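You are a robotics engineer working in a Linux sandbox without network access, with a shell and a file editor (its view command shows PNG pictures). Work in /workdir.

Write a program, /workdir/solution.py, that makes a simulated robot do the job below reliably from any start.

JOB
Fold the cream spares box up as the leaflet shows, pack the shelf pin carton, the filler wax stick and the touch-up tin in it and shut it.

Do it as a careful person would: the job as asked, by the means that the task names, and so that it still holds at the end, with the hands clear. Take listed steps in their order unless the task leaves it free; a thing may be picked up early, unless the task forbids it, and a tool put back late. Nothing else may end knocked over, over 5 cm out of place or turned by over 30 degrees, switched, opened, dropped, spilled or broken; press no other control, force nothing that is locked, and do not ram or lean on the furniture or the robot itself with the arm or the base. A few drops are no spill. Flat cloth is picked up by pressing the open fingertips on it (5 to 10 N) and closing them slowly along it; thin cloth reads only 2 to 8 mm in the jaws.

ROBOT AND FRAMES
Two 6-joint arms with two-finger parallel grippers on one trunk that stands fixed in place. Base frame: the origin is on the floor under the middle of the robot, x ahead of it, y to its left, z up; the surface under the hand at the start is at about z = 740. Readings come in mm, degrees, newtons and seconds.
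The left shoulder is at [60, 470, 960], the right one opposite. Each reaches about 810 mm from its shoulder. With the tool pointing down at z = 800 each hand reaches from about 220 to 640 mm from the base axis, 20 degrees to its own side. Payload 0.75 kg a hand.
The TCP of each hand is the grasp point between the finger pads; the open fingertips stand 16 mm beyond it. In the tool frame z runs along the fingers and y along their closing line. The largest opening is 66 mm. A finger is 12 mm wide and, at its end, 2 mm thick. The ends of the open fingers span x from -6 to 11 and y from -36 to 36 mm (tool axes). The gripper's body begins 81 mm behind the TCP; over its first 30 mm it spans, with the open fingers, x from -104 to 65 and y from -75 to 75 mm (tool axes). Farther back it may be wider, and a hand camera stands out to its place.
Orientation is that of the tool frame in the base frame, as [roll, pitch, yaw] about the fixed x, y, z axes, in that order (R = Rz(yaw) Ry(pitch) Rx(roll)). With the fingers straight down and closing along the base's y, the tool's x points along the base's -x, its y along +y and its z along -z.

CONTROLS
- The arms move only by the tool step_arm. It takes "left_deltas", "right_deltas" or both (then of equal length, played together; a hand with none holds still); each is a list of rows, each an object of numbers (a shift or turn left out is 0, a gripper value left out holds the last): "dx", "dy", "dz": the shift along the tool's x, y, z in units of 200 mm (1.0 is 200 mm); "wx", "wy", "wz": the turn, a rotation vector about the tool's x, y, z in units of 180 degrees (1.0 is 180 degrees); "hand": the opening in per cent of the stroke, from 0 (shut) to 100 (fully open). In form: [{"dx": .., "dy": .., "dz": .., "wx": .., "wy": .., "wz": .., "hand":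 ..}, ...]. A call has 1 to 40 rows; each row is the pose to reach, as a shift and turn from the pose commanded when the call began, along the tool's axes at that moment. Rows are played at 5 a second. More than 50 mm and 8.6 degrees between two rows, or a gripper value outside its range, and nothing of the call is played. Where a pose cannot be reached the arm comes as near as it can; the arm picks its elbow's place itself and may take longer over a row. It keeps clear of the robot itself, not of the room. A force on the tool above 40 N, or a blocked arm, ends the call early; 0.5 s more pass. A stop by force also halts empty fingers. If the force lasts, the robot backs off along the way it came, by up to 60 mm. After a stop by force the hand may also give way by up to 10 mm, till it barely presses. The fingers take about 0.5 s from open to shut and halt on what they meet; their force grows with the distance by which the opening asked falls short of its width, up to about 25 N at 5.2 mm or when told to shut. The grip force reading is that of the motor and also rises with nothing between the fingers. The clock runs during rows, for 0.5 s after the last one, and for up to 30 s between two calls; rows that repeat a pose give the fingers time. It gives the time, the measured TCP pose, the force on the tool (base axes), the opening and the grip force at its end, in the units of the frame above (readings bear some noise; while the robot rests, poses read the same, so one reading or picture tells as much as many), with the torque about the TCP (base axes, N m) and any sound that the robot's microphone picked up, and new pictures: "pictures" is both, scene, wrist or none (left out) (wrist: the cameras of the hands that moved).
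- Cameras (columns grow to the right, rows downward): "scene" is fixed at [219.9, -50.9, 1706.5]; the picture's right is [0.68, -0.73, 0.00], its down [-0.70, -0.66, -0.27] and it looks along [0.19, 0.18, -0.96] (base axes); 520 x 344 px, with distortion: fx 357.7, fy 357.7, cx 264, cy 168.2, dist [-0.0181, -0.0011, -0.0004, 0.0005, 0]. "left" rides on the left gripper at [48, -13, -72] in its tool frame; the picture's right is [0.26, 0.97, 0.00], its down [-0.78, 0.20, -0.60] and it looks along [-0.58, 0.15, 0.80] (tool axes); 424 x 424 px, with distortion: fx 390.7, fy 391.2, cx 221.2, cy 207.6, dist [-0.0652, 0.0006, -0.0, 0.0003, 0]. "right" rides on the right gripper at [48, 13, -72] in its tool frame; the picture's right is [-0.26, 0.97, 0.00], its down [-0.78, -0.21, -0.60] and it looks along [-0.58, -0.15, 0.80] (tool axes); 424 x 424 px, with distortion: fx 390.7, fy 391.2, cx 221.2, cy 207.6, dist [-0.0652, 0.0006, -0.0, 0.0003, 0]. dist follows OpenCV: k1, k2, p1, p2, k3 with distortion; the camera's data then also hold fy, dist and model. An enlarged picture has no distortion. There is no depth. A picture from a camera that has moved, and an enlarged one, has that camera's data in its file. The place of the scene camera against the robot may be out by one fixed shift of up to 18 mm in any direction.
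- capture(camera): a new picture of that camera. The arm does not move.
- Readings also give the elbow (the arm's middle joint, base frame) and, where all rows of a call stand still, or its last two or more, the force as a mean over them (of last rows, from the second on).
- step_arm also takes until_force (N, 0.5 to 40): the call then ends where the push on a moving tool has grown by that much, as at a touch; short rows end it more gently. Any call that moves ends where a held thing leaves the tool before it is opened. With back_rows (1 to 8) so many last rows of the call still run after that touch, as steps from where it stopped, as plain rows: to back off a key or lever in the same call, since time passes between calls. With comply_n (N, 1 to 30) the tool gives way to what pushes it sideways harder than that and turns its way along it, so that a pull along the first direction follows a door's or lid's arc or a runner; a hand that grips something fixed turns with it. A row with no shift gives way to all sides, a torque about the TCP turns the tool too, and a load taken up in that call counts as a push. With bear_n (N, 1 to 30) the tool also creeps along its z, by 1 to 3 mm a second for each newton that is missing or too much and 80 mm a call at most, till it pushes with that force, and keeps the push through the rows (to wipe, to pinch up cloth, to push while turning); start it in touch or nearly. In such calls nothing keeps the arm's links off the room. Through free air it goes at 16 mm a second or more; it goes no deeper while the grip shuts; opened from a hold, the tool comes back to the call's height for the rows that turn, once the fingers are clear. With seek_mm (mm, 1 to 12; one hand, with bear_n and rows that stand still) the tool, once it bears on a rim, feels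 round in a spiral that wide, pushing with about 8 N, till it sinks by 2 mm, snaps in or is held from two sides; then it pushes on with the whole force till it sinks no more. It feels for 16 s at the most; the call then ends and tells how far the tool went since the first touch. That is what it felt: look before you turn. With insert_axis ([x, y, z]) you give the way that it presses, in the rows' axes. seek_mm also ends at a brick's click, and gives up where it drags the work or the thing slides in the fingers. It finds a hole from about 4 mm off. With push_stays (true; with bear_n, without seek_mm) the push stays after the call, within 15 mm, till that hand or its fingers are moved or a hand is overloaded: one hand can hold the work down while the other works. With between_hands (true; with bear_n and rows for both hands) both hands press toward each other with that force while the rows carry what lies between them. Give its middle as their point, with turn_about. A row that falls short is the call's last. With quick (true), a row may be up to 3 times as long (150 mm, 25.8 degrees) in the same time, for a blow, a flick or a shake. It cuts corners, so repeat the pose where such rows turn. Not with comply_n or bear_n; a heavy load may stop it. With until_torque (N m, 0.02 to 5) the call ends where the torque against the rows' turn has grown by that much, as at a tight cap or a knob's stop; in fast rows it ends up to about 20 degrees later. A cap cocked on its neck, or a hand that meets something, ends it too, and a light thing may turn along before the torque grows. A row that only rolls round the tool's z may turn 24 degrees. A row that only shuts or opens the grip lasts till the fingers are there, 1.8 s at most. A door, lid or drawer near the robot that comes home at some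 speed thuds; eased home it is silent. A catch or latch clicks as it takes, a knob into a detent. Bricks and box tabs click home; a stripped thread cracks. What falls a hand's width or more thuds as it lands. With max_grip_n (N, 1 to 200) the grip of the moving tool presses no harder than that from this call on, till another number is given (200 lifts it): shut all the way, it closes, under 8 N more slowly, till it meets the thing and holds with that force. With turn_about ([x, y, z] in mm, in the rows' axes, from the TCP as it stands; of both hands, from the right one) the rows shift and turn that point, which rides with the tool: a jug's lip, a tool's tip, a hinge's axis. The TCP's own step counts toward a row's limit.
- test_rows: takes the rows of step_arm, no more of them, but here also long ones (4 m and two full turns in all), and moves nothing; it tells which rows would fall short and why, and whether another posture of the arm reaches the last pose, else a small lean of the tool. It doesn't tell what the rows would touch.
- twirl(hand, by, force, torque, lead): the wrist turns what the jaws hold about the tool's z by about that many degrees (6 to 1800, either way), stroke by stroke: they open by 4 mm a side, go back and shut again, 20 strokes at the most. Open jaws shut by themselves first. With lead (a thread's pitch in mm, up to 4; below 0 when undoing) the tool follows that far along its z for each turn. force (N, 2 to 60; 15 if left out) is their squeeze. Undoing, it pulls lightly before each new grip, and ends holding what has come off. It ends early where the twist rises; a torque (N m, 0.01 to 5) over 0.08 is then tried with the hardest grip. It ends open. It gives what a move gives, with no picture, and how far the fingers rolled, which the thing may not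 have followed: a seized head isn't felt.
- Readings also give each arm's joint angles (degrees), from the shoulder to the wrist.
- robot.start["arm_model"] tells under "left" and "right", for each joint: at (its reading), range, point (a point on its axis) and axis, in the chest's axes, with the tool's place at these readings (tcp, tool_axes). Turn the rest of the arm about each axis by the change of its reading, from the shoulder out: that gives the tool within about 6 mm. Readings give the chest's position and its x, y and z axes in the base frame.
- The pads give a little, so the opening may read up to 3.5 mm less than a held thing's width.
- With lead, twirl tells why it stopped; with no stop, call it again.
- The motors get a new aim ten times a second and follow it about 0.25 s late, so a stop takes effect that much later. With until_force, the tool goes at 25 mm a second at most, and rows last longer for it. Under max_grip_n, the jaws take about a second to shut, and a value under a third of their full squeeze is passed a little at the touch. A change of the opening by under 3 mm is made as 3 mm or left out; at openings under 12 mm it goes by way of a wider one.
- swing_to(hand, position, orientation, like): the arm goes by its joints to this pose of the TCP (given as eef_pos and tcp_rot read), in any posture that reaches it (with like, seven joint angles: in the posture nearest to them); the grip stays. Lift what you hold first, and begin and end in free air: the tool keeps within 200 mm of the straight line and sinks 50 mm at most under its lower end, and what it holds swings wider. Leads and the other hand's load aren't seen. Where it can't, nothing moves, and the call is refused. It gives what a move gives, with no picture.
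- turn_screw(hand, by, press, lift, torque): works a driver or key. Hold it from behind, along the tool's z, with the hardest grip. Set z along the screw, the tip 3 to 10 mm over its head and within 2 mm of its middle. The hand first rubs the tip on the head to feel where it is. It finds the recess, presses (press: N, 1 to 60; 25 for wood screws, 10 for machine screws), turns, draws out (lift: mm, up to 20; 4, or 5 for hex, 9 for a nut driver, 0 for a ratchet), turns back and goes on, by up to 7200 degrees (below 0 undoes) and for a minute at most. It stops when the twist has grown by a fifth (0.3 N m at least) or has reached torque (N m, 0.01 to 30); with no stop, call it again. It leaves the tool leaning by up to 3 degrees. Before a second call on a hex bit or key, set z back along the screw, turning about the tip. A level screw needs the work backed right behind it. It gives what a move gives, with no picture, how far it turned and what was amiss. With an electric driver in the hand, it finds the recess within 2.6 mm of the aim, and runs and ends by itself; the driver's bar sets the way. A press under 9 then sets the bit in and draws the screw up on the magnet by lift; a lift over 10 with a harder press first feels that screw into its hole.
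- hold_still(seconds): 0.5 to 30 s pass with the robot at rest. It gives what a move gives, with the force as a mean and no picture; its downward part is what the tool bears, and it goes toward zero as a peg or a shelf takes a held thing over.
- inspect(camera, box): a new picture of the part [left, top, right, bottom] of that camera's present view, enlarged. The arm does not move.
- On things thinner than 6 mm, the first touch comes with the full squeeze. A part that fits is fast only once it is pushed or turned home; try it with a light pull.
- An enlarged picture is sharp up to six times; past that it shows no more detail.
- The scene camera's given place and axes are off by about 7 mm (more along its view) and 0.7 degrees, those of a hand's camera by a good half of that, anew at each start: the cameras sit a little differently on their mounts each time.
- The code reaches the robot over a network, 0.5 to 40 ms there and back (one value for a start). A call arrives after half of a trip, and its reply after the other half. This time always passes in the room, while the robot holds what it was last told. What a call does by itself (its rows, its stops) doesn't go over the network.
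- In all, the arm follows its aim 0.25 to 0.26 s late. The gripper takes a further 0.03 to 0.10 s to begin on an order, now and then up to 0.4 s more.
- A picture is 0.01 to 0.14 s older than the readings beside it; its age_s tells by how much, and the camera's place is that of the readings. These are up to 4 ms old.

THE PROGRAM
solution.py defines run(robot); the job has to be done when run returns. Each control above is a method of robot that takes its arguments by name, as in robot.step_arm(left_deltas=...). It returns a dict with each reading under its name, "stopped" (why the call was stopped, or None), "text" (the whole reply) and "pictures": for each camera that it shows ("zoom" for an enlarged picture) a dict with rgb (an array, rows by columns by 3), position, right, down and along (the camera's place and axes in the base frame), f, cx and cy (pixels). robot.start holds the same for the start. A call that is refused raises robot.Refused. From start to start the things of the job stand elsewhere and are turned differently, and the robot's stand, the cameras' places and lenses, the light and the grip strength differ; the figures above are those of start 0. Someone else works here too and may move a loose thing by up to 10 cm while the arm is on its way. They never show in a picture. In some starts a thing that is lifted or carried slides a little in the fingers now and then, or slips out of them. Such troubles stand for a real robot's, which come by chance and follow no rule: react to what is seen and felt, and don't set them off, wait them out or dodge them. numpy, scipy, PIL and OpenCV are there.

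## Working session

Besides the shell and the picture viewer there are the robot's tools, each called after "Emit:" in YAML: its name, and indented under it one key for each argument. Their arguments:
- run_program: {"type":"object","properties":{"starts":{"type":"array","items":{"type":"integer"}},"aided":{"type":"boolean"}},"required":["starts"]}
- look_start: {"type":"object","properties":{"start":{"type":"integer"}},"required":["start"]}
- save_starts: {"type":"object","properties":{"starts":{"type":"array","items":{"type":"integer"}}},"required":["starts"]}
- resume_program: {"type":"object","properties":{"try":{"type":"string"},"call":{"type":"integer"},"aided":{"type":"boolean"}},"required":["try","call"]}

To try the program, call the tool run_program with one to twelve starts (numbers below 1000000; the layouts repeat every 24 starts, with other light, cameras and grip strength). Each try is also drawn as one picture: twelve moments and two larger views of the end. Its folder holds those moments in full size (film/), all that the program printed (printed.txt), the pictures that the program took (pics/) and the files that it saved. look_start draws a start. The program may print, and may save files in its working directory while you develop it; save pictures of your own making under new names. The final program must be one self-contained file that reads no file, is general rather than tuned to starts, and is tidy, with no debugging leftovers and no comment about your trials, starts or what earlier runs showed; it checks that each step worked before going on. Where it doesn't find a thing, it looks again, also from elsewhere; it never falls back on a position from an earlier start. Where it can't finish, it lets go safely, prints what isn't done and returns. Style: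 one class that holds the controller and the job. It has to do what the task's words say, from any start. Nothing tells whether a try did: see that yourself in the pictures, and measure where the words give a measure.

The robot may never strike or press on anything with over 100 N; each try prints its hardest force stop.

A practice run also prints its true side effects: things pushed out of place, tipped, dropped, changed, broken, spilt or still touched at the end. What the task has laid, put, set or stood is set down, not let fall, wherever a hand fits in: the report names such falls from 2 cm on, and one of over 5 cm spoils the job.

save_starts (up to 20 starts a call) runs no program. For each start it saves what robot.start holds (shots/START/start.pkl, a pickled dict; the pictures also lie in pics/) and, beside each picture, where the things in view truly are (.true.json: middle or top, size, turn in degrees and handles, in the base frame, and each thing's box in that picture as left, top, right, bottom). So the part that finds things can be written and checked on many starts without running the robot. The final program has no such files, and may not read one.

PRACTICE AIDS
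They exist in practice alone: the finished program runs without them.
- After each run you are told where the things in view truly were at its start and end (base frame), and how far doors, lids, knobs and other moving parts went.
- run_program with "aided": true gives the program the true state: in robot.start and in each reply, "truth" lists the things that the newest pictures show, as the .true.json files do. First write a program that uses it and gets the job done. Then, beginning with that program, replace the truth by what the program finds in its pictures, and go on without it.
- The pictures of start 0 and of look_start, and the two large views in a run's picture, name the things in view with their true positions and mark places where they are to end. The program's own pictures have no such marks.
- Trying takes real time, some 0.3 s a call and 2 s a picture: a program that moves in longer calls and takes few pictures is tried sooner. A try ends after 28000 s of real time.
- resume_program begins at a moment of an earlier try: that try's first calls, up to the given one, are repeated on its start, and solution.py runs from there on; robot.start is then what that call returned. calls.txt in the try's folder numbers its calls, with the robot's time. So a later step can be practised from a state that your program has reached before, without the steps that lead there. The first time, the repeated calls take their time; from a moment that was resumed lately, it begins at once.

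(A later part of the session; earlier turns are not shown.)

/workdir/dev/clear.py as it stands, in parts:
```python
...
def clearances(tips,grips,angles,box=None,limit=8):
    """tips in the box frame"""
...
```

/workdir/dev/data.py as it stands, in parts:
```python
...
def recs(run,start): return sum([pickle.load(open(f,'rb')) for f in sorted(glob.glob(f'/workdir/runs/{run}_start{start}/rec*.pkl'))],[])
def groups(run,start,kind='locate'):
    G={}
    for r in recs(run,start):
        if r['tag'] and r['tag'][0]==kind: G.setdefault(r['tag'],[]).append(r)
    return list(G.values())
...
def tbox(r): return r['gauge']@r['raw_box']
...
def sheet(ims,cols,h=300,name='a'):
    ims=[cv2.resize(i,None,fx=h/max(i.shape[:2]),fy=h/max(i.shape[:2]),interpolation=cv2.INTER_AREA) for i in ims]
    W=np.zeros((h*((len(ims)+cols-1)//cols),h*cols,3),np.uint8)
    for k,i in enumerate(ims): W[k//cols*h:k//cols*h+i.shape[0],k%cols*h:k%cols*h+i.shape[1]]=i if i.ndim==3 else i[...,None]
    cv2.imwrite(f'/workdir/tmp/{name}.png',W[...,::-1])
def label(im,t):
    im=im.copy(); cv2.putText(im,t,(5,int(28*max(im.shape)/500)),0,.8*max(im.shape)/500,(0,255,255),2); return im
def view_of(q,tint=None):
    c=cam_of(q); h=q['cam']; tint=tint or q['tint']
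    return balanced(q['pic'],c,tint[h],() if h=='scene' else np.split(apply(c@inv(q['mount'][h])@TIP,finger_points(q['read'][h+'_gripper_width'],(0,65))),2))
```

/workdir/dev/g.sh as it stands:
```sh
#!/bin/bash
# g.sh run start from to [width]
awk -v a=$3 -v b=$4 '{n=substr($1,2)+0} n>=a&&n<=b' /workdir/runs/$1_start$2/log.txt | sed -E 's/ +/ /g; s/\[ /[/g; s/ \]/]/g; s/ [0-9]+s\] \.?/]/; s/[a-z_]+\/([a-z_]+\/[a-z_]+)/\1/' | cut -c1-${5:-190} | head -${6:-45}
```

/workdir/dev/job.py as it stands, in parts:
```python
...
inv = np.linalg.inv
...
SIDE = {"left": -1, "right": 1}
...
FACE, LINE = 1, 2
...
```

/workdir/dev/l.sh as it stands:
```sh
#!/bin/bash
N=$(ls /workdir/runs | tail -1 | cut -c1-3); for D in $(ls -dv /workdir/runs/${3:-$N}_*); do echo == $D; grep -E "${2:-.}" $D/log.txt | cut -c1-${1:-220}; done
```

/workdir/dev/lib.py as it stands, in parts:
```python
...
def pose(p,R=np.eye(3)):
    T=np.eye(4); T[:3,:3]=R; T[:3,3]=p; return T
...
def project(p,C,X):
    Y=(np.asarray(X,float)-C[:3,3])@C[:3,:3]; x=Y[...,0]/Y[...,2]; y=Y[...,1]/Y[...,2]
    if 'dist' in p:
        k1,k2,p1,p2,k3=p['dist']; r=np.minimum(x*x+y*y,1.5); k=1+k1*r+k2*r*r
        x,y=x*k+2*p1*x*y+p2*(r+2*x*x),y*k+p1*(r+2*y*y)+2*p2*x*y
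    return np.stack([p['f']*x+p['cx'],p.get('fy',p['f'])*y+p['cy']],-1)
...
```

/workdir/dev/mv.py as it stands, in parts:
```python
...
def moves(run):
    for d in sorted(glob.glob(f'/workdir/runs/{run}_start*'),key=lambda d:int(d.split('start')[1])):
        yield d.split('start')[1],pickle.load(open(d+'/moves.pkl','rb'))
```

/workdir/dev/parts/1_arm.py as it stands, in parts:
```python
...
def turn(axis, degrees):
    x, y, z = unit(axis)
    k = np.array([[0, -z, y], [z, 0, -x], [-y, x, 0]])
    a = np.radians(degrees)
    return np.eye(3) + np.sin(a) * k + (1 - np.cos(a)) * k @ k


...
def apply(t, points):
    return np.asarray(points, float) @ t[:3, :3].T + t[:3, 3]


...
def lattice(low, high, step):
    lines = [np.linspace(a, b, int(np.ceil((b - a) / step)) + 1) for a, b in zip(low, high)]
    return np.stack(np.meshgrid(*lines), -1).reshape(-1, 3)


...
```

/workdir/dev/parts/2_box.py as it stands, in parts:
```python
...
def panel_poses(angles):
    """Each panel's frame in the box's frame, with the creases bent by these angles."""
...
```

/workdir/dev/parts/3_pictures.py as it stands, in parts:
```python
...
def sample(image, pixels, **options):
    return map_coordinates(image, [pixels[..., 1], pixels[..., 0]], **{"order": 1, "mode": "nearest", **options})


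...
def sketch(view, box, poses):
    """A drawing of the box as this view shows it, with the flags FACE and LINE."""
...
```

```bash
cd /workdir/dev && ./g.sh 057 3 850 954 170 100 | grep -E 'crease_wing |crease_wing/hover|DO|V ' | head -40; grep -c . ../runs/057_start3/log.txt; grep BOXMOVE ../runs/057_start3/log.txt | sed -E 's/ +/ /g' | tail -8 | cut -c1-200
```

```text
[857]V is_bent/locate mis=0.020 [-0.3 0.6 -0.1] TUCK=62/63
[858]DONE 20 fold the tuck flap x 1 TUCK=63 box [367.3 2.7] -101.4
[863]V is_bent/locate mis=0.019 [-0.3 0.6 -0.1] LW=0/-1
[863]DO fold the left lid wing 1
[872]V holding_front_wall/locate mis=0.006 [-0.1 1.1 -0.2]
[874] crease_wing/hover l [-170.6 88.5 115.2] e [2.4 -2.5 1.2] F [0 -3 -1] w 65.9
[875] crease_wing l [-118.9 87.3 111.8] e [4.1 -3.7 -2.2] F [-1 -8 2] w 16.9
[876] crease_wing l [-69.1 63.2 114.2] e [-23. 16.8 0.2] F [-8 -4 3] w 19.8 BW=91 LW=27 LID=9 BOXMOVE [1.2 0.8] -1.23 tilt 0
[878]! text: crease_wing ['the right wrist leant on something, up to 7 N']
[878] crease_wing l [-94.3 47.8 117.2] e [-0.3 2.1 3.2] F [0 -4 0] w 57.2 LW=22 LID=7 BOXMOVE [-11.9 -16.5] 10.19 tilt 1
[879] crease_wing l [-163.5 47.1 115.3] e [0.4 1.4 1.3] F [0 8 -4] w 57.4 BOXMOVE [2. 1.3] -2.11 tilt 0
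[893]V is_bent/locate mis=0.020 [-0. 0.3 -0.2] LW=22/22
[893]DO fold the left lid wing 2
[902]V holding_front_wall/locate mis=0.005 [0.1 0.5 0.]
[904] crease_wing/hover l [-169.2 88.9 115.2] e [3.8 -2.1 1.2] F [-1 -1 -2] w 65.5
[905] crease_wing l [-120.7 87.1 112.9] e [2.3 -3.9 -1.1] F [-2 -7 2] w 16.6
[906] crease_wing l [-68.1 63. 114.4] e [-22. 16.6 0.4] F [-9 -4 2] w 20.3 LW=32 LID=8 BOXMOVE [2. 0.8] -0.86 tilt 1
[908]! text: crease_wing ['the right wrist leant on something, up to 6 N']
[908] crease_wing l [-94.6 47.8 116.5] e [-0.6 2. 2.5] F [0 -4 1] w 57.1 LID=7 BOXMOVE [-12.5 -17.2] 9.76 tilt 1
[909] crease_wing l [-164.7 47. 112.3] e [-0.7 1.3 -1.7] F [0 6 -4] w 57.4 BOXMOVE [4.9 5.9] -4.51 tilt 0
[923]V is_bent/locate mis=0.021 [-0.1 0.6 -0.] LW=32/32
[923]DO fold the left lid wing 3
[932]V holding_front_wall/locate mis=0.007 [-0.2 -0.2 -0.]
[934] crease_wing/hover l [-171.3 89. 116.1] e [1.7 -2. 2.1] F [0 -5 1] w 66.1
[935] crease_wing l [-121.7 88.9 114.2] e [1.3 -2.1 0.2] F [-2 -8 2] w 16.9
[936] crease_wing l [-50. 47.2 111.6] e [-3.9 0.8 -2.4] F [-4 -8 3] w 20.0 LW=154 LID=-1
[938] crease_wing l [-95. 46.3 115.6] e [-1. 0.6 1.6] F [-1 -5 1] w 57.4 LW=91
[939] crease_wing l [-165.7 48.8 115.2] e [-1.8 3.1 1.2] F [1 9 -4] w 57.4
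[953]V is_bent/locate mis=0.021 [-0.2 0.4 -0.2] LW=92/91
[954]DONE 21 fold the left lid wing x 3 LW=91 TUCK=58 box [361.7 10.] -100.8
649
[927 1382s] . crease_wing/holding_front_wall r [ 14.5 -56.6 10.5] e [-0.5 -2.6 -0.5] F [ 8 -3 2] w 10.3 BOXMOVE [ 0.3 -4.8] -1.07 tilt 0
[928 1383s] . crease_wing/holding_front_wall/pinch r [ 14.3 -55.7 10.2] e [-0.7 -1.7 -0.8] F [ 7 -3 2] w 1.8 BOXMOVE [-0.4 4. ] 0.71 tilt 0
[963 1437s] . crease_wing/holding_front_wall l [-13.8 -55. 10.7] e [ 1.2 -1. -0.3] F [-6 -6 2] w 9.4 BOXMOVE [ 0.2 -3.4] 0.54 tilt 0
[964 1438s] . crease_wing/holding_front_wall/pinch l [-13.8 -54.7 10.7] e [ 1.2 -0.7 -0.3] F [-6 -6 3] w 1.8 BOXMOVE [0.4 3.3] -0.23 tilt 0
[972 1451s] . crease_wing r [ 47.4 47.2 112.1] e [ 1.3 0.8 -1.9] F [ 5 -4 2] w 20.3 RW=156 BOXMOVE [-1.1 1. ] 0.35 tilt 0
[999 1492s] . carry_tray/holding_front_wall r [ 13.9 -56.6 9.6] e [-1.1 -2.6 -1.4] F [ 9 -4 2] w 10.4 BOXMOVE [ 0.1 -4.9] -1.26 tilt 0
[1000 1492s] . carry_tray/holding_front_wall/pinch r [ 14.6 -55.8 9.9] e [-0.4 -1.8 -1.1] F [ 8 -3 1] w 1.8 BOXMOVE [-0. 4.3] 1.23 tilt 0
[1005 1496s] . carry_tray/carry_box r [ 36.2 -60.3 9.8] e [-0.3 -0.9 -1.2] F [-10 3 -4] w 1.8 BOXMOVE [12. -9.] 9.8 tilt 0
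```

```bash
cd /workdir/dev && cat > v5.py <<'E'
from data import *
ims=[]
for st,ns in ((8,[729,757,774,797,801,900,922,926]),(2,[83,110,189]),(3,[710])):
    R={r['n']:r for r in recs('057',st)}
    for n in ns: ims.append(label(R[n]['pic']['rgb'],f'{st}:{n} {R[n]["cam"]}'))
    print(st,{k:(v['centre'],v.get('tilt'),v.get('size')) for k,v in R[ns[-1]]['items'].items()})
sheet(ims,4,380)
E
python3 v5.py
```

```text
8 {'shelf pin carton': ([362.0, 53.0, 752.0], 0, [62.0, 40.0, 18.0]), 'filler wax stick': ([360.0, 12.0, 753.0], 90, [72.0, 20.0, 17.0]), 'touch-up tin': ([411.0, -340.0, 750.0], 0, [49.0, 49.0, 20.0])}
2 {'shelf pin carton': ([445.0, 335.0, 749.0], 0, [62.0, 40.0, 18.0]), 'filler wax stick': ([327.0, 337.0, 748.0], 0, [72.0, 20.0, 17.0]), 'touch-up tin': ([410.0, -448.0, 750.0], 0, [49.0, 49.0, 20.0])}
3 {'shelf pin carton': ([364.0, 144.0, 749.0], 0, [62.0, 40.0, 18.0]), 'filler wax stick': ([425.0, 324.0, 748.0], 0, [72.0, 20.0, 17.0]), 'touch-up tin': ([286.0, -371.0, 750.0], 0, [49.0, 49.0, 20.0])}
```

View /workdir/tmp/a.png

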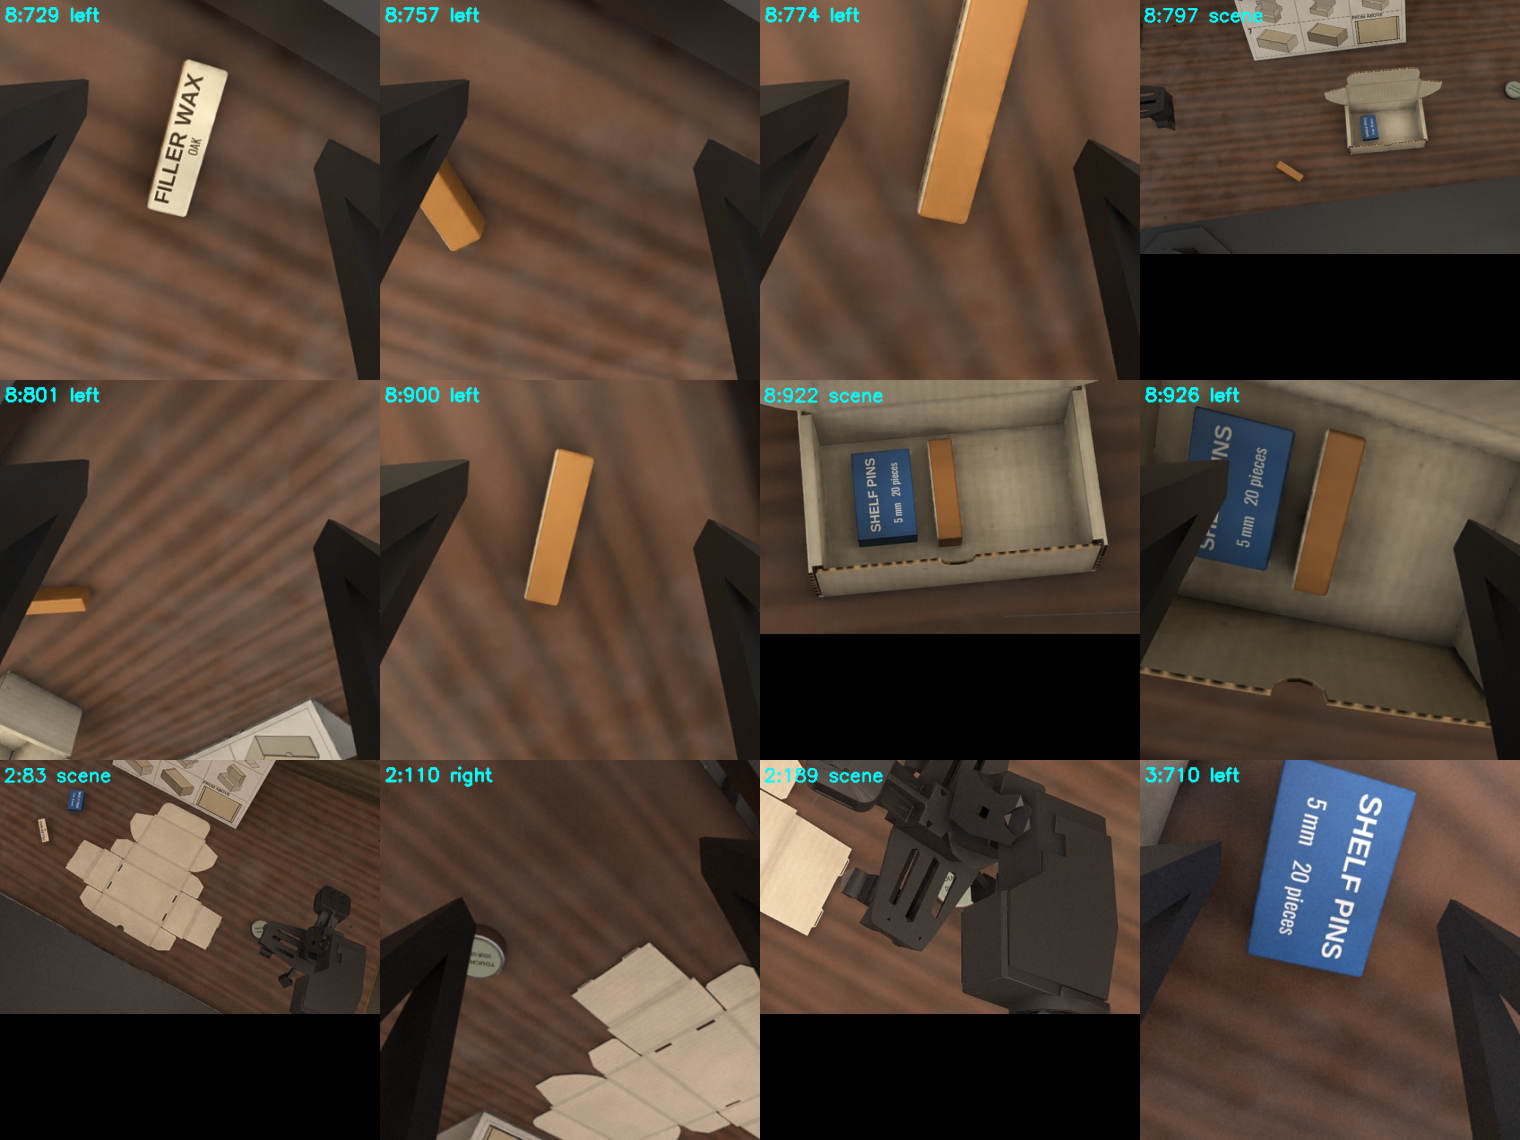

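```bash
cd /workdir/dev && cat clear.py cl.py; python3 - <<'E'
import sys,pickle; sys.path.insert(0,'.')
from clear import *
M=pickle.load(open('../runs/057_start3/moves.pkl','rb'))
for m in M:
    if m['n'] in (708,712,736,876,936):
        g={h:m['paths'][h][-1] for h in SIDE}
        t={h:inv(m['box'])@g[h][0] for h in SIDE}
        print(m['n'],m['where'],clearances(t,{h:int(g[h][2]/6)*6 for h in SIDE},m['a0'],m['box'],25), t['left'][:3].round(2).tolist())
E
```

```text
"""Rough clearance check (dev only)."""
from job import *
from scipy.spatial import cKDTree
def _box(lo,hi,step=9):
    g=[np.linspace(a,b,max(2,int((b-a)/step)+1)) for a,b in zip(lo,hi)]
    P=np.stack(np.meshgrid(*g,indexing='ij'),-1).reshape(-1,3)
    return P[(np.isclose(P,lo)|np.isclose(P,hi)).any(1)]-TIP[:3,3]
BODY={'rail':_box((-18,-75,-111),(18,75,-81)),'d405':_box((-104,-23,-125),(-18,23,-81)),'cam':_box((18,-28,-111),(65,28,-72)),'wrist':_box((-28,-28,-215),(28,28,-111))}
def parts(opening):
    f=[]
    for d in np.arange(14,98,7.):
        e=min(d,55)
        for s in(-1,1):
            for a in(-1,0,1):
                for o in(0,1):
                    p=finger_corner(opening,s,e,a,o); p[2]=16.5-d; f.append(p-TIP[:3,3])
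    f=np.array(f)
    return {**BODY,'finger':f[f[:,2]<-30]}
def _panel_pts(n):
    o=PANELS[n][2]; x,y=np.meshgrid(np.arange(o[:,0].min(),o[:,0].max(),5.),np.arange(o[:,1].min(),o[:,1].max(),5.))
    P=np.c_[x.ravel(),y.ravel(),0*x.ravel()]; P=P[within(o,P)]
    return np.vstack([P]+[np.linspace(a,b,int(norm(b-a)/4)+2) for a,b in zip(o,np.roll(o,-1,0))])
PP={n:_panel_pts(n) for n in PANELS}
import functools
names=[n for n in PANELS for _ in PP[n]]
@functools.lru_cache(200)
def _tree(a): return cKDTree(np.vstack([apply(panel_pose(n,dict(a)),PP[n]) for n in PANELS]))
parts=functools.lru_cache(200)(parts)
def clearances(tips,grips,angles,box=None,limit=8):
    """tips in the box frame"""
    T=_tree(tuple(sorted(angles.items())))
    G={h:{k:apply(tips[h],p) for k,p in parts(grips[h]).items()} for h in tips}; out={}
    for h in G:
        for k,p in G[h].items():
            d,i=T.query(p,distance_upper_bound=45); j=d.argmin(); out[f'{h[0]}.{k}-{names[i[j]%len(names)]}']=d[j]-1.4
            out[f'{h[0]}.{k}-table']=p[:,2].min()
        if box is not None:
            out[f'{h[0]}.reach']=600-stretch(h,box@tips[h]@inv(TIP))
            q=solve(h,box@tips[h]@inv(TIP)); m=np.minimum(q-JOINT_LOW,JOINT_HIGH-q); out[f'{h[0]}.q{m.argmin()+1}']=2*m.min(); out[f'{h[0]}.sing']=q[4]-3
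            P=apply(box,np.vstack(list(G[h].values()))); out[f'{h[0]}.plate']=np.maximum(P[:,0]-182,P[:,2]-840).min()
    if len(G)==2:
        for k,p in G['left'].items():
            t=cKDTree(p)
            for m,q in G['right'].items(): out[f'l.{k}-r.{m}']=t.query(q,distance_upper_bound=45)[0].min()
    return {k:round(float(v)) for k,v in out.items() if v<limit}
import sys,glob,pickle
from clear import *
run=sorted(glob.glob(f'/workdir/runs/{sys.argv[1] if len(sys.argv)>1 else ""}*'))[-1]
for m in pickle.load(open(run+'/moves.pkl','rb')):
    N=max(len(p) for p in m['paths'].values()); out={}
    for i in sorted(set(np.linspace(1,N-1,min(N-1,6)).round().astype(int))):
        rows={h:p[min(i,len(p)-1)] for h,p in m['paths'].items()}; s=i/(N-1)
        ang={k:m['a0'].get(k,v)*(1-s)+v*s for k,v in m['a1'].items()}
        for k,v in clearances({h:inv(m['box'])@r[0] for h,r in rows.items()},{h:r[2] for h,r in rows.items()},ang,m['box'],5).items(): out[k]=min(v,out.get(k,99))
    if out: print(m['n'],out)
708 pack/transfer {'l.rail-left lid wing': 1, 'l.d405-left lid wing': 5, 'l.cam-left lid wing': 22, 'l.wrist-left lid wing': 6, 'l.finger-left lid wing': 0} [[0.27, -0.96, 0.09, -147.58], [-0.91, -0.29, -0.3, 3.48], [0.31, 0.0, -0.95, 30.58]]
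712 pack/transfer/carry {'l.rail-left lid wing': 0, 'l.d405-left lid wing': 11, 'l.cam-left lid wing': 19, 'l.wrist-left lid wing': 0, 'l.finger-left lid wing': 5} [[0.27, -0.96, 0.09, -148.09], [-0.91, -0.29, -0.3, 3.97], [0.31, 0.0, -0.95, 5.58]]
736 pack/transfer {'l.rail-left lid wing': 0, 'l.finger-left wall top': 15} [[0.53, -0.83, 0.17, -146.01], [-0.79, -0.56, -0.26, -31.31], [0.31, 0.0, -0.95, 30.58]]
876 crease_wing {'l.rail-left lid wing': 5, 'l.cam-left lid wing': 0, 'l.finger-left lid wing': 2, 'r.finger-front wall': 0} [[-0.47, 0.0, 0.88, -46.1], [0.0, 1.0, -0.0, 46.41], [-0.88, -0.0, -0.47, 114.0]]
936 crease_wing {'l.rail-left lid wing': 13, 'l.cam-left lid wing': 5, 'l.finger-left lid wing': 0, 'r.finger-front wall': 0} [[-0.47, -0.0, 0.88, -46.1], [-0.0, 1.0, -0.0, 46.41], [-0.88, 0.0, -0.47, 114.0]]
```

```bash
cd /workdir/dev && ./g.sh 057 6 612 668 170 60 | grep -E 'V |BOXMOVE|DO'; cat t_fit.py t_m.py | head -60
```

```text
[624]V is_locked/locate mis=0.002 [0.2 -0.1 0.] RO=90/90
[625]DONE 15 lock the right side x 2 RO=90 RT=89 RI=90 RFE=90 box [350.5 2.1] -90.4
[630]V is_square/locate mis=0.002 [0.2 -0.1 0.]
[635]V is_packed/locate mis=0.002 [0.2 -0.1 0.]
[636]DO pack the shelf pin carton 1
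[649] transfer/carry l [-45.5 2.1 14.8] e [-1.5 -1.9 -1.5] F [-1 0 1] w 39.2 BOXMOVE [-2.5 -1.] -0.57 tilt 0
[651] transfer/carry l [-44.9 2.3 8.5] e [-0.9 -1.7 1.2] F [0 0 0] w 44.3 BOXMOVE [-4.2 -4.2] -2.55 tilt 0
[660]? V is_packed/locate mis=0.002 [0.1 8. 0.1] FW=82/89 LID=-7/-0
[662]DONE 17 pack the shelf pin carton x 1 box [353.6 8.6] -94.0
[667]? V is_packed/locate mis=0.003 [0.1 8. 0.1] FW=82/89 BW=97/90 LID=-8/-0
[668]DO pack the filler wax stick 1
from data import *
import time
np.set_printoptions(precision=1,suppress=True,linewidth=220)
def prep(run,st):
    R=recs(run,st); z=[r for r in R if r['where']=='survey'][0]; g=[r for r in R if r['gauge'] is not None][0]
    rough=inv(g['box'])@g['scene_fix']@camera_pose(z['pic'])
    cam,info=refine_camera(z['pic'],rough,np.zeros(z['pic']['rgb'].shape[:2],bool),(12,8,5,3,3))
    fix=g['box']@cam@inv(camera_pose(z['pic']))
    for r in R: r['scene_fix']=fix; r['gauge']=g['gauge']
    G={}
    for r in R:
        if r['tag']: G.setdefault(r['tag'],[]).append(r)
    L=[g for t,g in G.items() if t[0]=='locate']
    tint={r['cam']:card_tint([(r['pic'],inv(tbox(r))@cam_of(r))]) for r in L[0]}
    return L,tint
if __name__=='__main__':
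  for st in eval(sys.argv[1]):
    L,tint=prep('052',st); E=[]; t0=time.time()
    for i,g in enumerate(L):
        r=g[-1]; K=r['known']; names=r['tag'][2]
        names=[n for n in names]
        if r['where']=='fold_side' or 'shut_lid' in r['where']: r['angles']=dict(K)
        views=[view_of(q,tint) for q in g if q['cam']=='scene' or q['read'][q['cam']+'_gripper_width']>15]
        box,a,mis=fit_box(views,r['box'],r['angles'],names,False)
        D=inv(tbox(r))@box; e=np.r_[D[:2,3],rotvec(D[:3,:3])[2]]; E.append(np.r_[e,mis])
        bad=[n for n in a if abs(a[n]-K[n])>(7 if n in names or n in('lid','front wall','back wall') else 22)]
        if bad or abs(e[:2]).max()>2 or abs(e[2])>1 or mis>.025: print(st,i,r['where'][-40:],f'mis={mis:.3f}',e,*[f"{SHORT[n]}={a[n]:.0f}/{K[n]:.0f}" for n in a if n in names or n in bad],flush=True)
    E=np.array(E); print(st,len(L),'med abs',np.median(abs(E),0)*[1,1,1,100],'p90',np.percentile(abs(E),90,0)*[1,1,1,100],round(time.time()-t0),flush=True)
from t_fit import *
ims=[]
for st,ii in eval(sys.argv[1]):
    L,tint=prep('052',st); print(st,{k:v.round(2).tolist() for k,v in tint.items()})
    for i in ii:
        for q in L[i]:
            if q['cam']=='scene' or q['read'][q['cam']+'_gripper_width']>15:
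                v=view_of(q,tint); d=sketch(v,tbox(q),panel_poses(q['known']))
                ims.append(q['pic']['rgb']); ims.append(label(np.dstack([255*v['wood'],200*v['card'],255*(d==FACE)]).astype(np.uint8),f'{st}:{i}'))
sheet(ims,6,300)
```

```bash
cd /workdir/dev && ./l.sh 200 'transfer.*BOXMOVE' | sed -E 's/ +/ /g; s/\[ /[/g; s/ \]/]/g; s/ [0-9]+s\] \.?/]/' | head -40; cat > t_m.py <<'E'
from data import *
ims=[]
for st,ns in eval(sys.argv[2]):
    for g in groups(sys.argv[1],st):
        if g[-1]['n'] in ns:
            for q in g[:int(sys.argv[3])]:
                v=view_of(q); d=sketch(v,tbox(q),panel_poses(q['known']))
                ims.append(q['pic']['rgb']); ims.append(label(np.dstack([255*v['wood'],200*v['card'],255*(d==FACE)]).astype(np.uint8),f'{st}:{q["n"]}'))
sheet(ims,4,340)
E
python3 t_m.py 057 '[(2,[934]),(3,[989]),(6,[660]),(4,[880])]' 1
```

```text
== /workdir/runs/057_start2
[750] pack/transfer/carry l [-44. 2.3 6.7] e [0. -1.7 -0.6] F [0 -1 3] w 44.3 BOXMOVE [-2. -1.7] -1.03 tilt 0
[813] pack/transfer/carry r [39.8 3.5 17.9] e [-0.2 -0.5 1.5] F [-1 1 2] w 47.7 BOXMOVE [2. -1.] 0.82 tilt 0
[815] pack/transfer/carry r [38.4 3.7 9.7] e [-1.6 -0.3 2.3] F [-1 1 5] w 52.4 BOXMOVE [2. -0.8] 0.36 tilt 0
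[816] pack/transfer/carry r [41. 2.8 26.7] e [1. -1.2 -0.7] F [-4 1 -4] w 52.7 BOXMOVE [1.6 -0.6] 0.41 tilt 0
== /workdir/runs/057_start3
[708] pack/transfer l [-149.6 1.4 28.5] e [-2. -2.1 -2.] F [-1 -3 2] w 65.9 BOXMOVE [-0.8 0.1] -0.91 tilt 11
[711] pack/transfer/carry l [-149.4 1.5 27.8] e [-1.3 -2.5 -1.7] F [-2 -3 3] w 65.9 BOXMOVE [0. 0.] -0.0 tilt 11
[712] pack/transfer/carry l [-149.9 0.8 3.] e [-1.8 -3.2 -2.5] F [-3 -4 3] w 65.9 BOXMOVE [4.4 3.4] 0.69 tilt 13
[713] pack/transfer/carry l [-149.4 1.7 2.8] e [-1.3 -2.3 -2.8] F [-2 -4 0] w 39.2 BOXMOVE [-0.8 0.6] -0.94 tilt 12
[714] pack/transfer/carry l [-148.3 4.7 84.6] e [-0.2 0.7 -1.] F [1 0 -3] w 37.1 BOXMOVE [-5.7 9.8] -8.03 tilt 0
[736] pack/transfer l [-146.6 -31.2 31.8] e [-0.5 0.1 1.2] F [1 1 2] w 65.5 BOXMOVE [-1.2 1.9] -1.67 tilt 0
[746] pack/transfer/carry l [-43.4 2.9 6.5] e [0.6 -1.1 -0.9] F [0 -1 3] w 44.3 BOXMOVE [-1.8 -0.3] -0.54 tilt 0
[747] pack/transfer/carry l [-43.3 2.2 26.6] e [0.7 -1.8 -0.8] F [5 4 -5] w 44.3 BOXMOVE [-1.5 -0.3] -0.05 tilt 0
[808] pack/transfer/carry r [40.5 2.9 16.2] e [0.5 -1.1 -0.2] F [-1 2 2] w 47.7 BOXMOVE [1.9 -0.6] 0.58 tilt 0
[809] pack/transfer/carry r [41.4 3.1 7.8] e [1.4 -0.9 0.4] F [5 -2 4] w 47.9 BOXMOVE [1.8 -0.3] 0.43 tilt 0
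[810] pack/transfer/carry r [41.8 4.1 6.5] e [1.8 0.1 -0.8] F [8 -3 5] w 52.6 BOXMOVE [2.2 -0.7] 0.41 tilt 0
== /workdir/runs/057_start4
[688] pack/transfer/carry l [-43.2 4.4 7.] e [0.8 0.4 -0.4] F [0 0 4] w 39.3 BOXMOVE [-2.3 -0.1] -0.25 tilt 0
[689] pack/transfer/carry l [-43.5 3.5 5.5] e [0.5 -0.5 -1.9] F [-1 -1 3] w 44.2 BOXMOVE [-2. -1.9] -1.48 tilt 0
[753] pack/transfer/carry r [40.1 4.5 17.2] e [0.1 0.5 0.8] F [-1 0 2] w 47.7 BOXMOVE [1.7 -0.] 0.25 tilt 0
[755] pack/transfer/carry r [39.4 5.1 9.7] e [-0.6 1.1 2.3] F [0 1 5] w 52.5 BOXMOVE [1.8 -0.9] 0.58 tilt 0
[756] pack/transfer/carry r [42.2 4.2 25.9] e [2.2 0.2 -1.5] F [-1 1 -3] w 52.6 BOXMOVE [3. -0.8] 0.32 tilt 0
== /workdir/runs/057_start6
[649] pack/transfer/carry l [-45.5 2.1 14.8] e [-1.5 -1.9 -1.5] F [-1 0 1] w 39.2 BOXMOVE [-2.5 -1.] -0.57 tilt 0
[651] pack/transfer/carry l [-44.9 2.3 8.5] e [-0.9 -1.7 1.2] F [0 0 0] w 44.3 BOXMOVE [-4.2 -4.2] -2.55 tilt 0
[714] pack/transfer/carry r [40.2 4.6 15.9] e [0.2 0.6 -0.5] F [0 1 2] w 47.5 BOXMOVE [1.8 -0.6] 0.47 tilt 0
[716] pack/transfer/carry r [40. 4.4 8.1] e [0. 0.4 0.8] F [-1 1 3] w 52.6 BOXMOVE [3.7 -1.7] 0.87 tilt 0
== /workdir/runs/057_start7
[644] pack/transfer/carry l [-43.6 2. 15.1] e [0.4 -2. -1.2] F [0 0 2] w 39.2 BOXMOVE [-1.5 -1.] -0.58 tilt 0
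[645] pack/transfer/carry l [-43.9 2.1 7.8] e [0.1 -1.9 0.4] F [-3 -1 6] w 39.2 BOXMOVE [-1. -0.1] -0.82 tilt 0
[646] pack/transfer/carry l [-44. 2.3 7.9] e [0. -1.7 0.5] F [0 0 -1] w 44.2 BOXMOVE [-1.7 -1.1] -0.57 tilt 0
[734] pack/transfer/carry r [40.2 3.6 17.] e [0.2 -0.4 0.6] F [-3 0 2] w 47.6 BOXMOVE [2.3 -0.8] 0.57 tilt 0
[735] pack/transfer/carry r [39.6 4. 11.6] e [-0.4 0. 4.2] F [4 -1 9] w 47.5 BOXMOVE [1.5 -0.9] 0.58 tilt 0
[737] pack/transfer/carry r [41.1 3.3 27.6] e [1.1 -0.7 0.2] F [-6 2 -3] w 52.6 BOXMOVE [1.5 -0.8] 0.31 tilt 0
== /workdir/runs/057_start8
[706] pack/transfer/carry l [-45.5 3.5 14.3] e [-1.5 -0.5 -2.1] F [-1 1 2] w 39.4 BOXMOVE [-2.7 -1.1] -0.82 tilt 0
[708] pack/transfer/carry l [-45.6 3.9 7.4] e [-1.6 -0.1 0.] F [0 1 1] w 44.3 BOXMOVE [-2.2 -1.2] -0.83 tilt 0
== /workdir/runs/057_start10
[653] pack/transfer/carry l [-44.3 3.2 8.8] e [-0.3 -0.8 1.4] F [-1 0 0] w 44.2 BOXMOVE [-2.5 -1.1] -0.58 tilt 0
```

View /workdir/tmp/a.png

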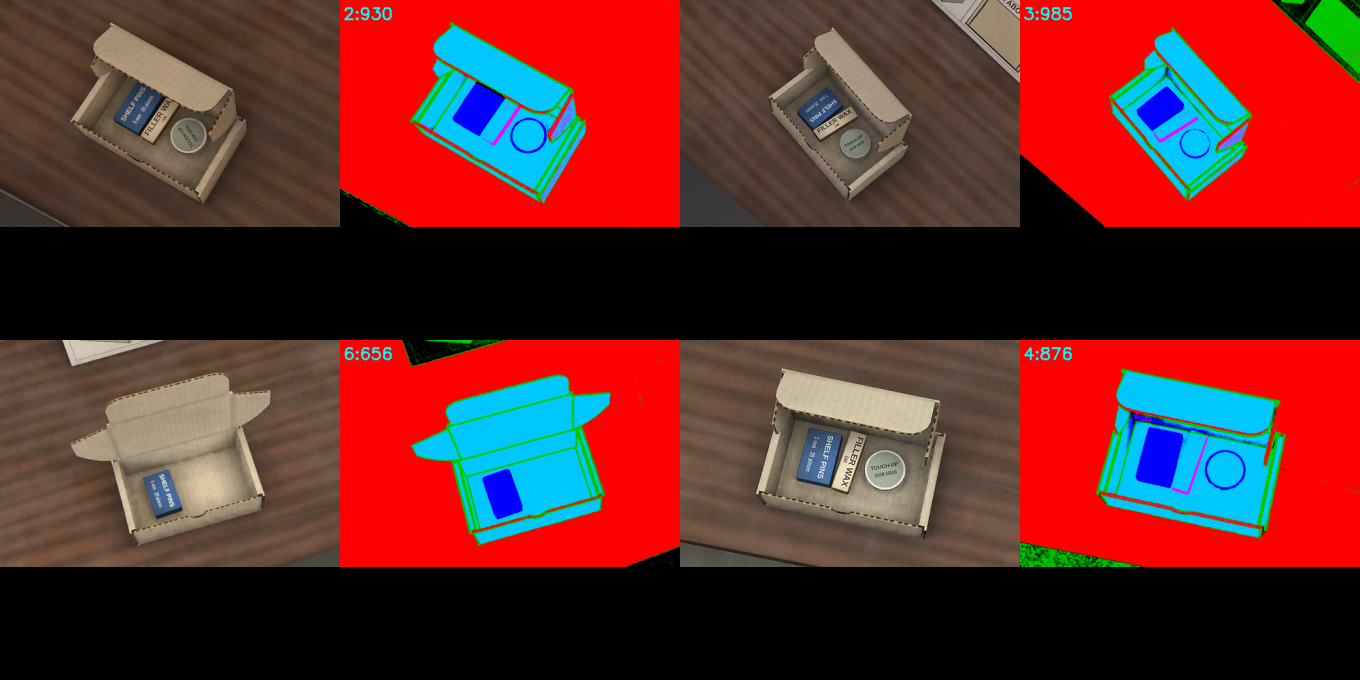

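```bash
cd /workdir/dev && for s in 2 3 4 6 7 8 10 13; do echo -n "$s: "; grep -E 'V raise_flap/locate.*=.*=' ../runs/057_start$s/log.txt | sed -E 's/.*\] ([A-Z]+=[^ ]+).*/\1/' | tr '\n' ' '; echo; done; ./g.sh 057 6 555 567 170 60;  ./l.sh 200 'crease_side/sweep' | sed -E 's/ +/ /g; s/\[ /[/g; s/ \]/]/g; s/ [0-9]+s\] \.?/]/' | grep -E ' [lr] \[-?(19|2)[0-9][0-9]?\.' | cut -c1-130 | head -34
```

```text
2: LBE=18/18 RBE=20/19 FW=3/1 FW=32/33 LI=22/18 RI=18/20 
3: LBE=16/16 RBE=18/19 FW=2/1 FW=32/32 LI=12/6 RI=17/17 
4: LBE=18/19 RBE=22/21 FW=2/1 FW=32/32 LI=15/9 RI=19/21 
6: LBE=19/19 RBE=19/18 FW=0/1 FW=32/33 LI=18/16 RI=16/19 
7: LBE=19/19 RBE=18/18 FW=2/1 FW=32/32 LI=19/16 RI=20/19 
8: LBE=20/19 RBE=18/18 FW=2/1 FW=32/31 LI=12/5 RI=14/6 
10: LBE=20/20 RBE=20/19 FW=2/1 FW=33/33 LI=17/11 RI=18/11 
13: LBE=17/17 RBE=21/20 FW=2/1 FW=32/32 LI=18/13 RI=19/19 
[555] raise_flap/pry r [214.2 -4.8 2.9] e [1.4 0.2 0.2] F [4 -3 7] w 22.3
[556] raise_flap/pry r [214. -4.6 2.9] e [5.7 0.4 0.5] F [10 -6 10] w 22.3
[557] raise_flap/pry r [208.2 -4.4 2.9] e [-0.1 0.6 0.5] F [12 -3 8] w 23.4 l [-32.7 -7.1 3.6] e [0.4 -2. -0.2] F [-8 -2 24] w 0.0
[558] raise_flap/pry r [190.7 -4.5 46.9] e [-0.1 0.5 0.6] F [11 -2 3] w 23.4 RT=13 RI=33
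[560] raise_flap/pry r [204.7 -4.6 22.8] e [0.1 0.4 -1.2] F [9 0 6] w 23.8 RT=-0 RI=20
[561] raise_flap/pry r [214.9 -5.5 27.6] e [-0.5 -0.5 -0.4] F [-4 4 -3] w 21.6 l [-32.6 -7.1 3.6] e [0.5 -2.1 -0.2] F [-4 -2 24] w 0.0 RI=19
[564]V raise_flap/locate mis=0.003 [-0. 0.8 -0.] RI=16/19
[565] crease_side/sweep r [230.5 -3.9 0.5] e [-0.6 1.1 -1.6] F [0 0 4] w 0.0
[566] crease_side/sweep r [225.5 0.2 0.6] e [13.4 5.2 -1.4] F [18 -9 16] w 0.0
[567] crease_side/sweep r [62.1 -5.3 97.8] e [-1.6 -0.3 0.] F [4 -4 5] w 0.0 RO=90 RT=11 RI=36
[622] fold_side/crease_side/sweep l [-228.8 -4.4 3.8] e [0.2 0.6 -0.7] F [0 1 2] w 0.0
[623] fold_side/crease_side/sweep l [-213.5 -5.2 3.2] e [-3.7 -0.2 -2.] F [-4 -2 -3] w 0.0
[691] fold_side/crease_side/sweep r [231.8 -5.4 2.2] e [1.2 -0.4 0.2] F [-1 1 2] w 0.0
[692] fold_side/crease_side/sweep r [214.5 -6.8 0.3] e [3. -1.8 -1.7] F [6 -7 6] w 0.0
[541] fold_side/crease_side/sweep l [-233. -3.7 2.8] e [-1.2 1.3 0.7] F [0 1 3] w 0.0
[542] fold_side/crease_side/sweep l [-217.6 -6.2 0.5] e [-4.6 -1.2 -1.5] F [-7 -6 6] w 0.0
[615] fold_side/crease_side/sweep r [231.9 -4.6 2.5] e [1. 0.4 0.4] F [-1 1 2] w 0.0
[616] fold_side/crease_side/sweep r [216.2 -6.7 0.3] e [4.3 -1.7 -1.7] F [6 -6 6] w 0.0
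[556] fold_side/crease_side/sweep l [-232. -3.2 2.2] e [-0.8 1.8 0.2] F [0 2 2] w 0.0
[557] fold_side/crease_side/sweep l [-215.6 -6. 0.9] e [-3.4 -1. -1.1] F [-4 -6 3] w 0.0
[625] fold_side/crease_side/sweep r [232. -5.6 2.] e [1.4 -0.6 -0.] F [-1 1 2] w 0.0 RI=20
[626] fold_side/crease_side/sweep r [215.7 -6. 0.5] e [4.3 -1. -1.5] F [8 -5 6] w 0.0
[496] fold_side/crease_side/sweep l [-231.2 -5.1 1.3] e [-0.7 -0.1 -0.7] F [0 1 3] w 0.0
[497] fold_side/crease_side/sweep l [-224.1 -3.6 0.3] e [-12.8 1.4 -1.8] F [-13 -8 12] w 0.0
[565] fold_side/crease_side/sweep r [230.5 -3.9 0.5] e [-0.6 1.1 -1.6] F [0 0 4] w 0.0
[566] fold_side/crease_side/sweep r [225.5 0.2 0.6] e [13.4 5.2 -1.4] F [18 -9 16] w 0.0
[518] fold_side/crease_side/sweep l [-230.9 -4.1 1.2] e [-0.5 0.9 -0.8] F [1 1 2] w 0.0
[519] fold_side/crease_side/sweep l [-214.6 -5.2 1.1] e [-3.3 -0.2 -0.9] F [-5 -5 4] w 0.0
[587] fold_side/crease_side/sweep r [231. -4.3 1.6] e [0.6 0.7 -0.4] F [-1 1 2] w 0.0
[588] fold_side/crease_side/sweep r [216.5 -4.1 1.] e [5.3 0.9 -1.] F [2 -3 2] w 0.0
[575] fold_side/crease_side/sweep l [-232.2 -4.8 1.9] e [-0.3 0.2 -0.1] F [1 2 3] w 0.0
[576] fold_side/crease_side/sweep l [-217.6 -4.5 0.4] e [-4.4 0.5 -1.6] F [-7 -6 6] w 0.0
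[649] fold_side/crease_side/sweep r [231.4 -3.7 1.6] e [-0.2 1.3 -0.4] F [0 1 2] w 0.0
[650] fold_side/crease_side/sweep r [216.8 -5.9 0.4] e [4. -0.9 -1.7] F [6 -7 7] w 0.0
[525] fold_side/crease_side/sweep l [-230.9 -5.4 1.2] e [0.1 -0.4 -0.8] F [2 0 2] w 0.0
[526] fold_side/crease_side/sweep l [-215.9 -5.7 0.5] e [-3.9 -0.7 -1.5] F [-6 -5 3] w 0.0
[594] fold_side/crease_side/sweep r [231.6 -4.8 2.4] e [0.8 0.2 0.4] F [-1 1 3] w 0.0
[595] fold_side/crease_side/sweep r [215.7 -6.9 0.6] e [3.9 -1.9 -1.4] F [6 -6 6] w 0.0
[526] fold_side/crease_side/sweep l [-231.4 -4.6 1.6] e [-0.7 0.4 -0.4] F [1 2 2] w 0.0
[527] fold_side/crease_side/sweep l [-216.1 -3.2 0.5] e [-4.6 1.8 -1.5] F [-4 -3 3] w 0.0
[595] fold_side/crease_side/sweep r [231.9 -4.2 1.6] e [1.4 0.8 -0.4] F [-2 1 2] w 0.0
[596] fold_side/crease_side/sweep r [214.5 -6.1 0.1] e [3.1 -1.1 -1.9] F [8 -6 6] w 0.0
```

```bash
cd /workdir/dev && cat > v6.py <<'E'
from data import *
np.set_printoptions(precision=2,suppress=True,linewidth=200)
for st,ns,name in ((8,[774,797,900,922,926],'filler wax stick'),):
    R={r['n']:r for r in recs('057',st)}
    for n in ns:
        r=R[n]; v=view_of(r); x=r['items'][name]; T=r['gauge']@pose((*x['centre'][:2],x['foot_top_z'][1]),turn(Z,x['yaw']))
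        px=project(v,v['camera'],apply(T,lattice((-20,-3,0),(20,3,0),3))); c=np.median(np.stack([sample(v['rgb'][...,k],px) for k in range(3)],1),0)
        w=v['rgb'][v['wood']>.9]; print(st,n,c,c/c[1],'wood b/g',np.percentile(w[:,2]/w[:,1],[1,5,50]),'r/g',np.percentile(w[:,0]/w[:,1],[50,95,99]))
for st in (2,3,4,6,7,10,13):
    for r in [r for r in recs('057',st) if r['tag'] and r['tag'][0]=='spot'][:40:9]:
        v=view_of(r); w=v['rgb'][v['wood']>.9]+1; print(st,r['cam'],'wood b/g',np.percentile(w[:,2]/w[:,1],[.2,1,5,50]),'r/g',np.percentile(w[:,0]/w[:,1],[50,95,99]),'r-b',np.percentile(w[:,0]-w[:,2],[50,95,99,99.8]).round(),'g',np.percentile(w[:,1],[.2,1,5,99]).round())
E
python3 v6.py
```

```text
8 774 [185.7  139.95  93.34] [1.33 1.   0.67] wood b/g [0.63 0.67 0.92] r/g [1.25 1.33 1.36]
8 797 [179.01 130.72  83.62] [1.37 1.   0.64] wood b/g [0.84 0.87 0.93] r/g [1.22 1.29 1.31]
8 900 [181.13 135.57  84.94] [1.34 1.   0.63] wood b/g [0.63 0.84 0.93] r/g [1.23 1.32 1.35]
8 922 [196.05 140.76  87.46] [1.39 1.   0.62] wood b/g [0.62 0.65 0.91] r/g [1.22 1.38 1.41]
8 926 [156.45 113.63  74.69] [1.38 1.   0.66] wood b/g [0.64 0.65 0.91] r/g [1.23 1.38 1.39]
2 scene wood b/g [0.81 0.83 0.87 0.93] r/g [1.22 1.29 1.32] r-b [22. 30. 33. 35.] g [45. 51. 59. 92.]
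2 left wood b/g [0.61 0.87 0.9  0.97] r/g [1.19 1.26 1.3 ] r-b [17. 27. 30. 50.] g [36. 46. 59. 91.]
2 left wood b/g [0.83 0.87 0.89 0.93] r/g [1.23 1.28 1.29] r-b [22. 31. 35. 37.] g [ 51.  54.  60. 104.]
2 left wood b/g [0.87 0.88 0.91 0.97] r/g [1.19 1.26 1.28] r-b [17. 25. 28. 30.] g [44. 50. 61. 92.]
2 right wood b/g [0.85 0.87 0.9  0.94] r/g [1.2  1.26 1.29] r-b [20. 27. 30. 34.] g [54. 57. 63. 95.]
3 scene wood b/g [0.83 0.86 0.89 0.95] r/g [1.21 1.28 1.31] r-b [20. 28. 31. 34.] g [47. 52. 60. 91.]
3 left wood b/g [0.65 0.85 0.9  0.97] r/g [1.19 1.27 1.32] r-b [17. 26. 29. 37.] g [45. 51. 59. 96.]
3 left wood b/g [0.87 0.88 0.91 0.96] r/g [1.21 1.27 1.29] r-b [19. 29. 33. 34.] g [45. 51. 62. 96.]
4 scene wood b/g [0.76 0.88 0.9  0.95] r/g [1.21 1.27 1.29] r-b [20. 28. 31. 33.] g [45. 51. 61. 93.]
4 scene wood b/g [0.88 0.89 0.9  0.95] r/g [1.22 1.27 1.29] r-b [21. 30. 33. 34.] g [37. 54. 61. 92.]
4 left wood b/g [0.86 0.9  0.92 0.97] r/g [1.19 1.24 1.26] r-b [16. 28. 30. 31.] g [44. 49. 59. 95.]
6 scene wood b/g [0.71 0.84 0.88 0.94] r/g [1.21 1.28 1.3 ] r-b [21. 29. 33. 46.] g [39. 52. 61. 98.]
6 left wood b/g [0.56 0.59 0.88 0.94] r/g [1.22 1.29 1.42] r-b [21. 34. 51. 56.] g [49. 53. 60. 99.]
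7 scene wood b/g [0.64 0.74 0.9  0.95] r/g [1.2  1.26 1.28] r-b [19. 27. 32. 40.] g [45. 54. 61. 92.]
7 left wood b/g [0.87 0.87 0.88 0.95] r/g [1.22 1.29 1.3 ] r-b [21. 32. 35. 37.] g [49. 52. 57. 92.]
10 scene wood b/g [0.51 0.71 0.89 0.94] r/g [1.21 1.28 1.32] r-b [21. 34. 38. 41.] g [ 22.  38.  51. 113.]
10 scene wood b/g [0.87 0.88 0.9  0.94] r/g [1.2  1.27 1.29] r-b [20. 29. 31. 32.] g [39. 55. 63. 97.]
13 scene wood b/g [0.85 0.87 0.9  0.95] r/g [1.21 1.26 1.29] r-b [19. 27. 30. 32.] g [43. 49. 59. 91.]
13 scene wood b/g [0.88 0.89 0.91 0.94] r/g [1.2  1.25 1.27] r-b [19. 26. 29. 31.] g [38. 55. 66. 88.]
```

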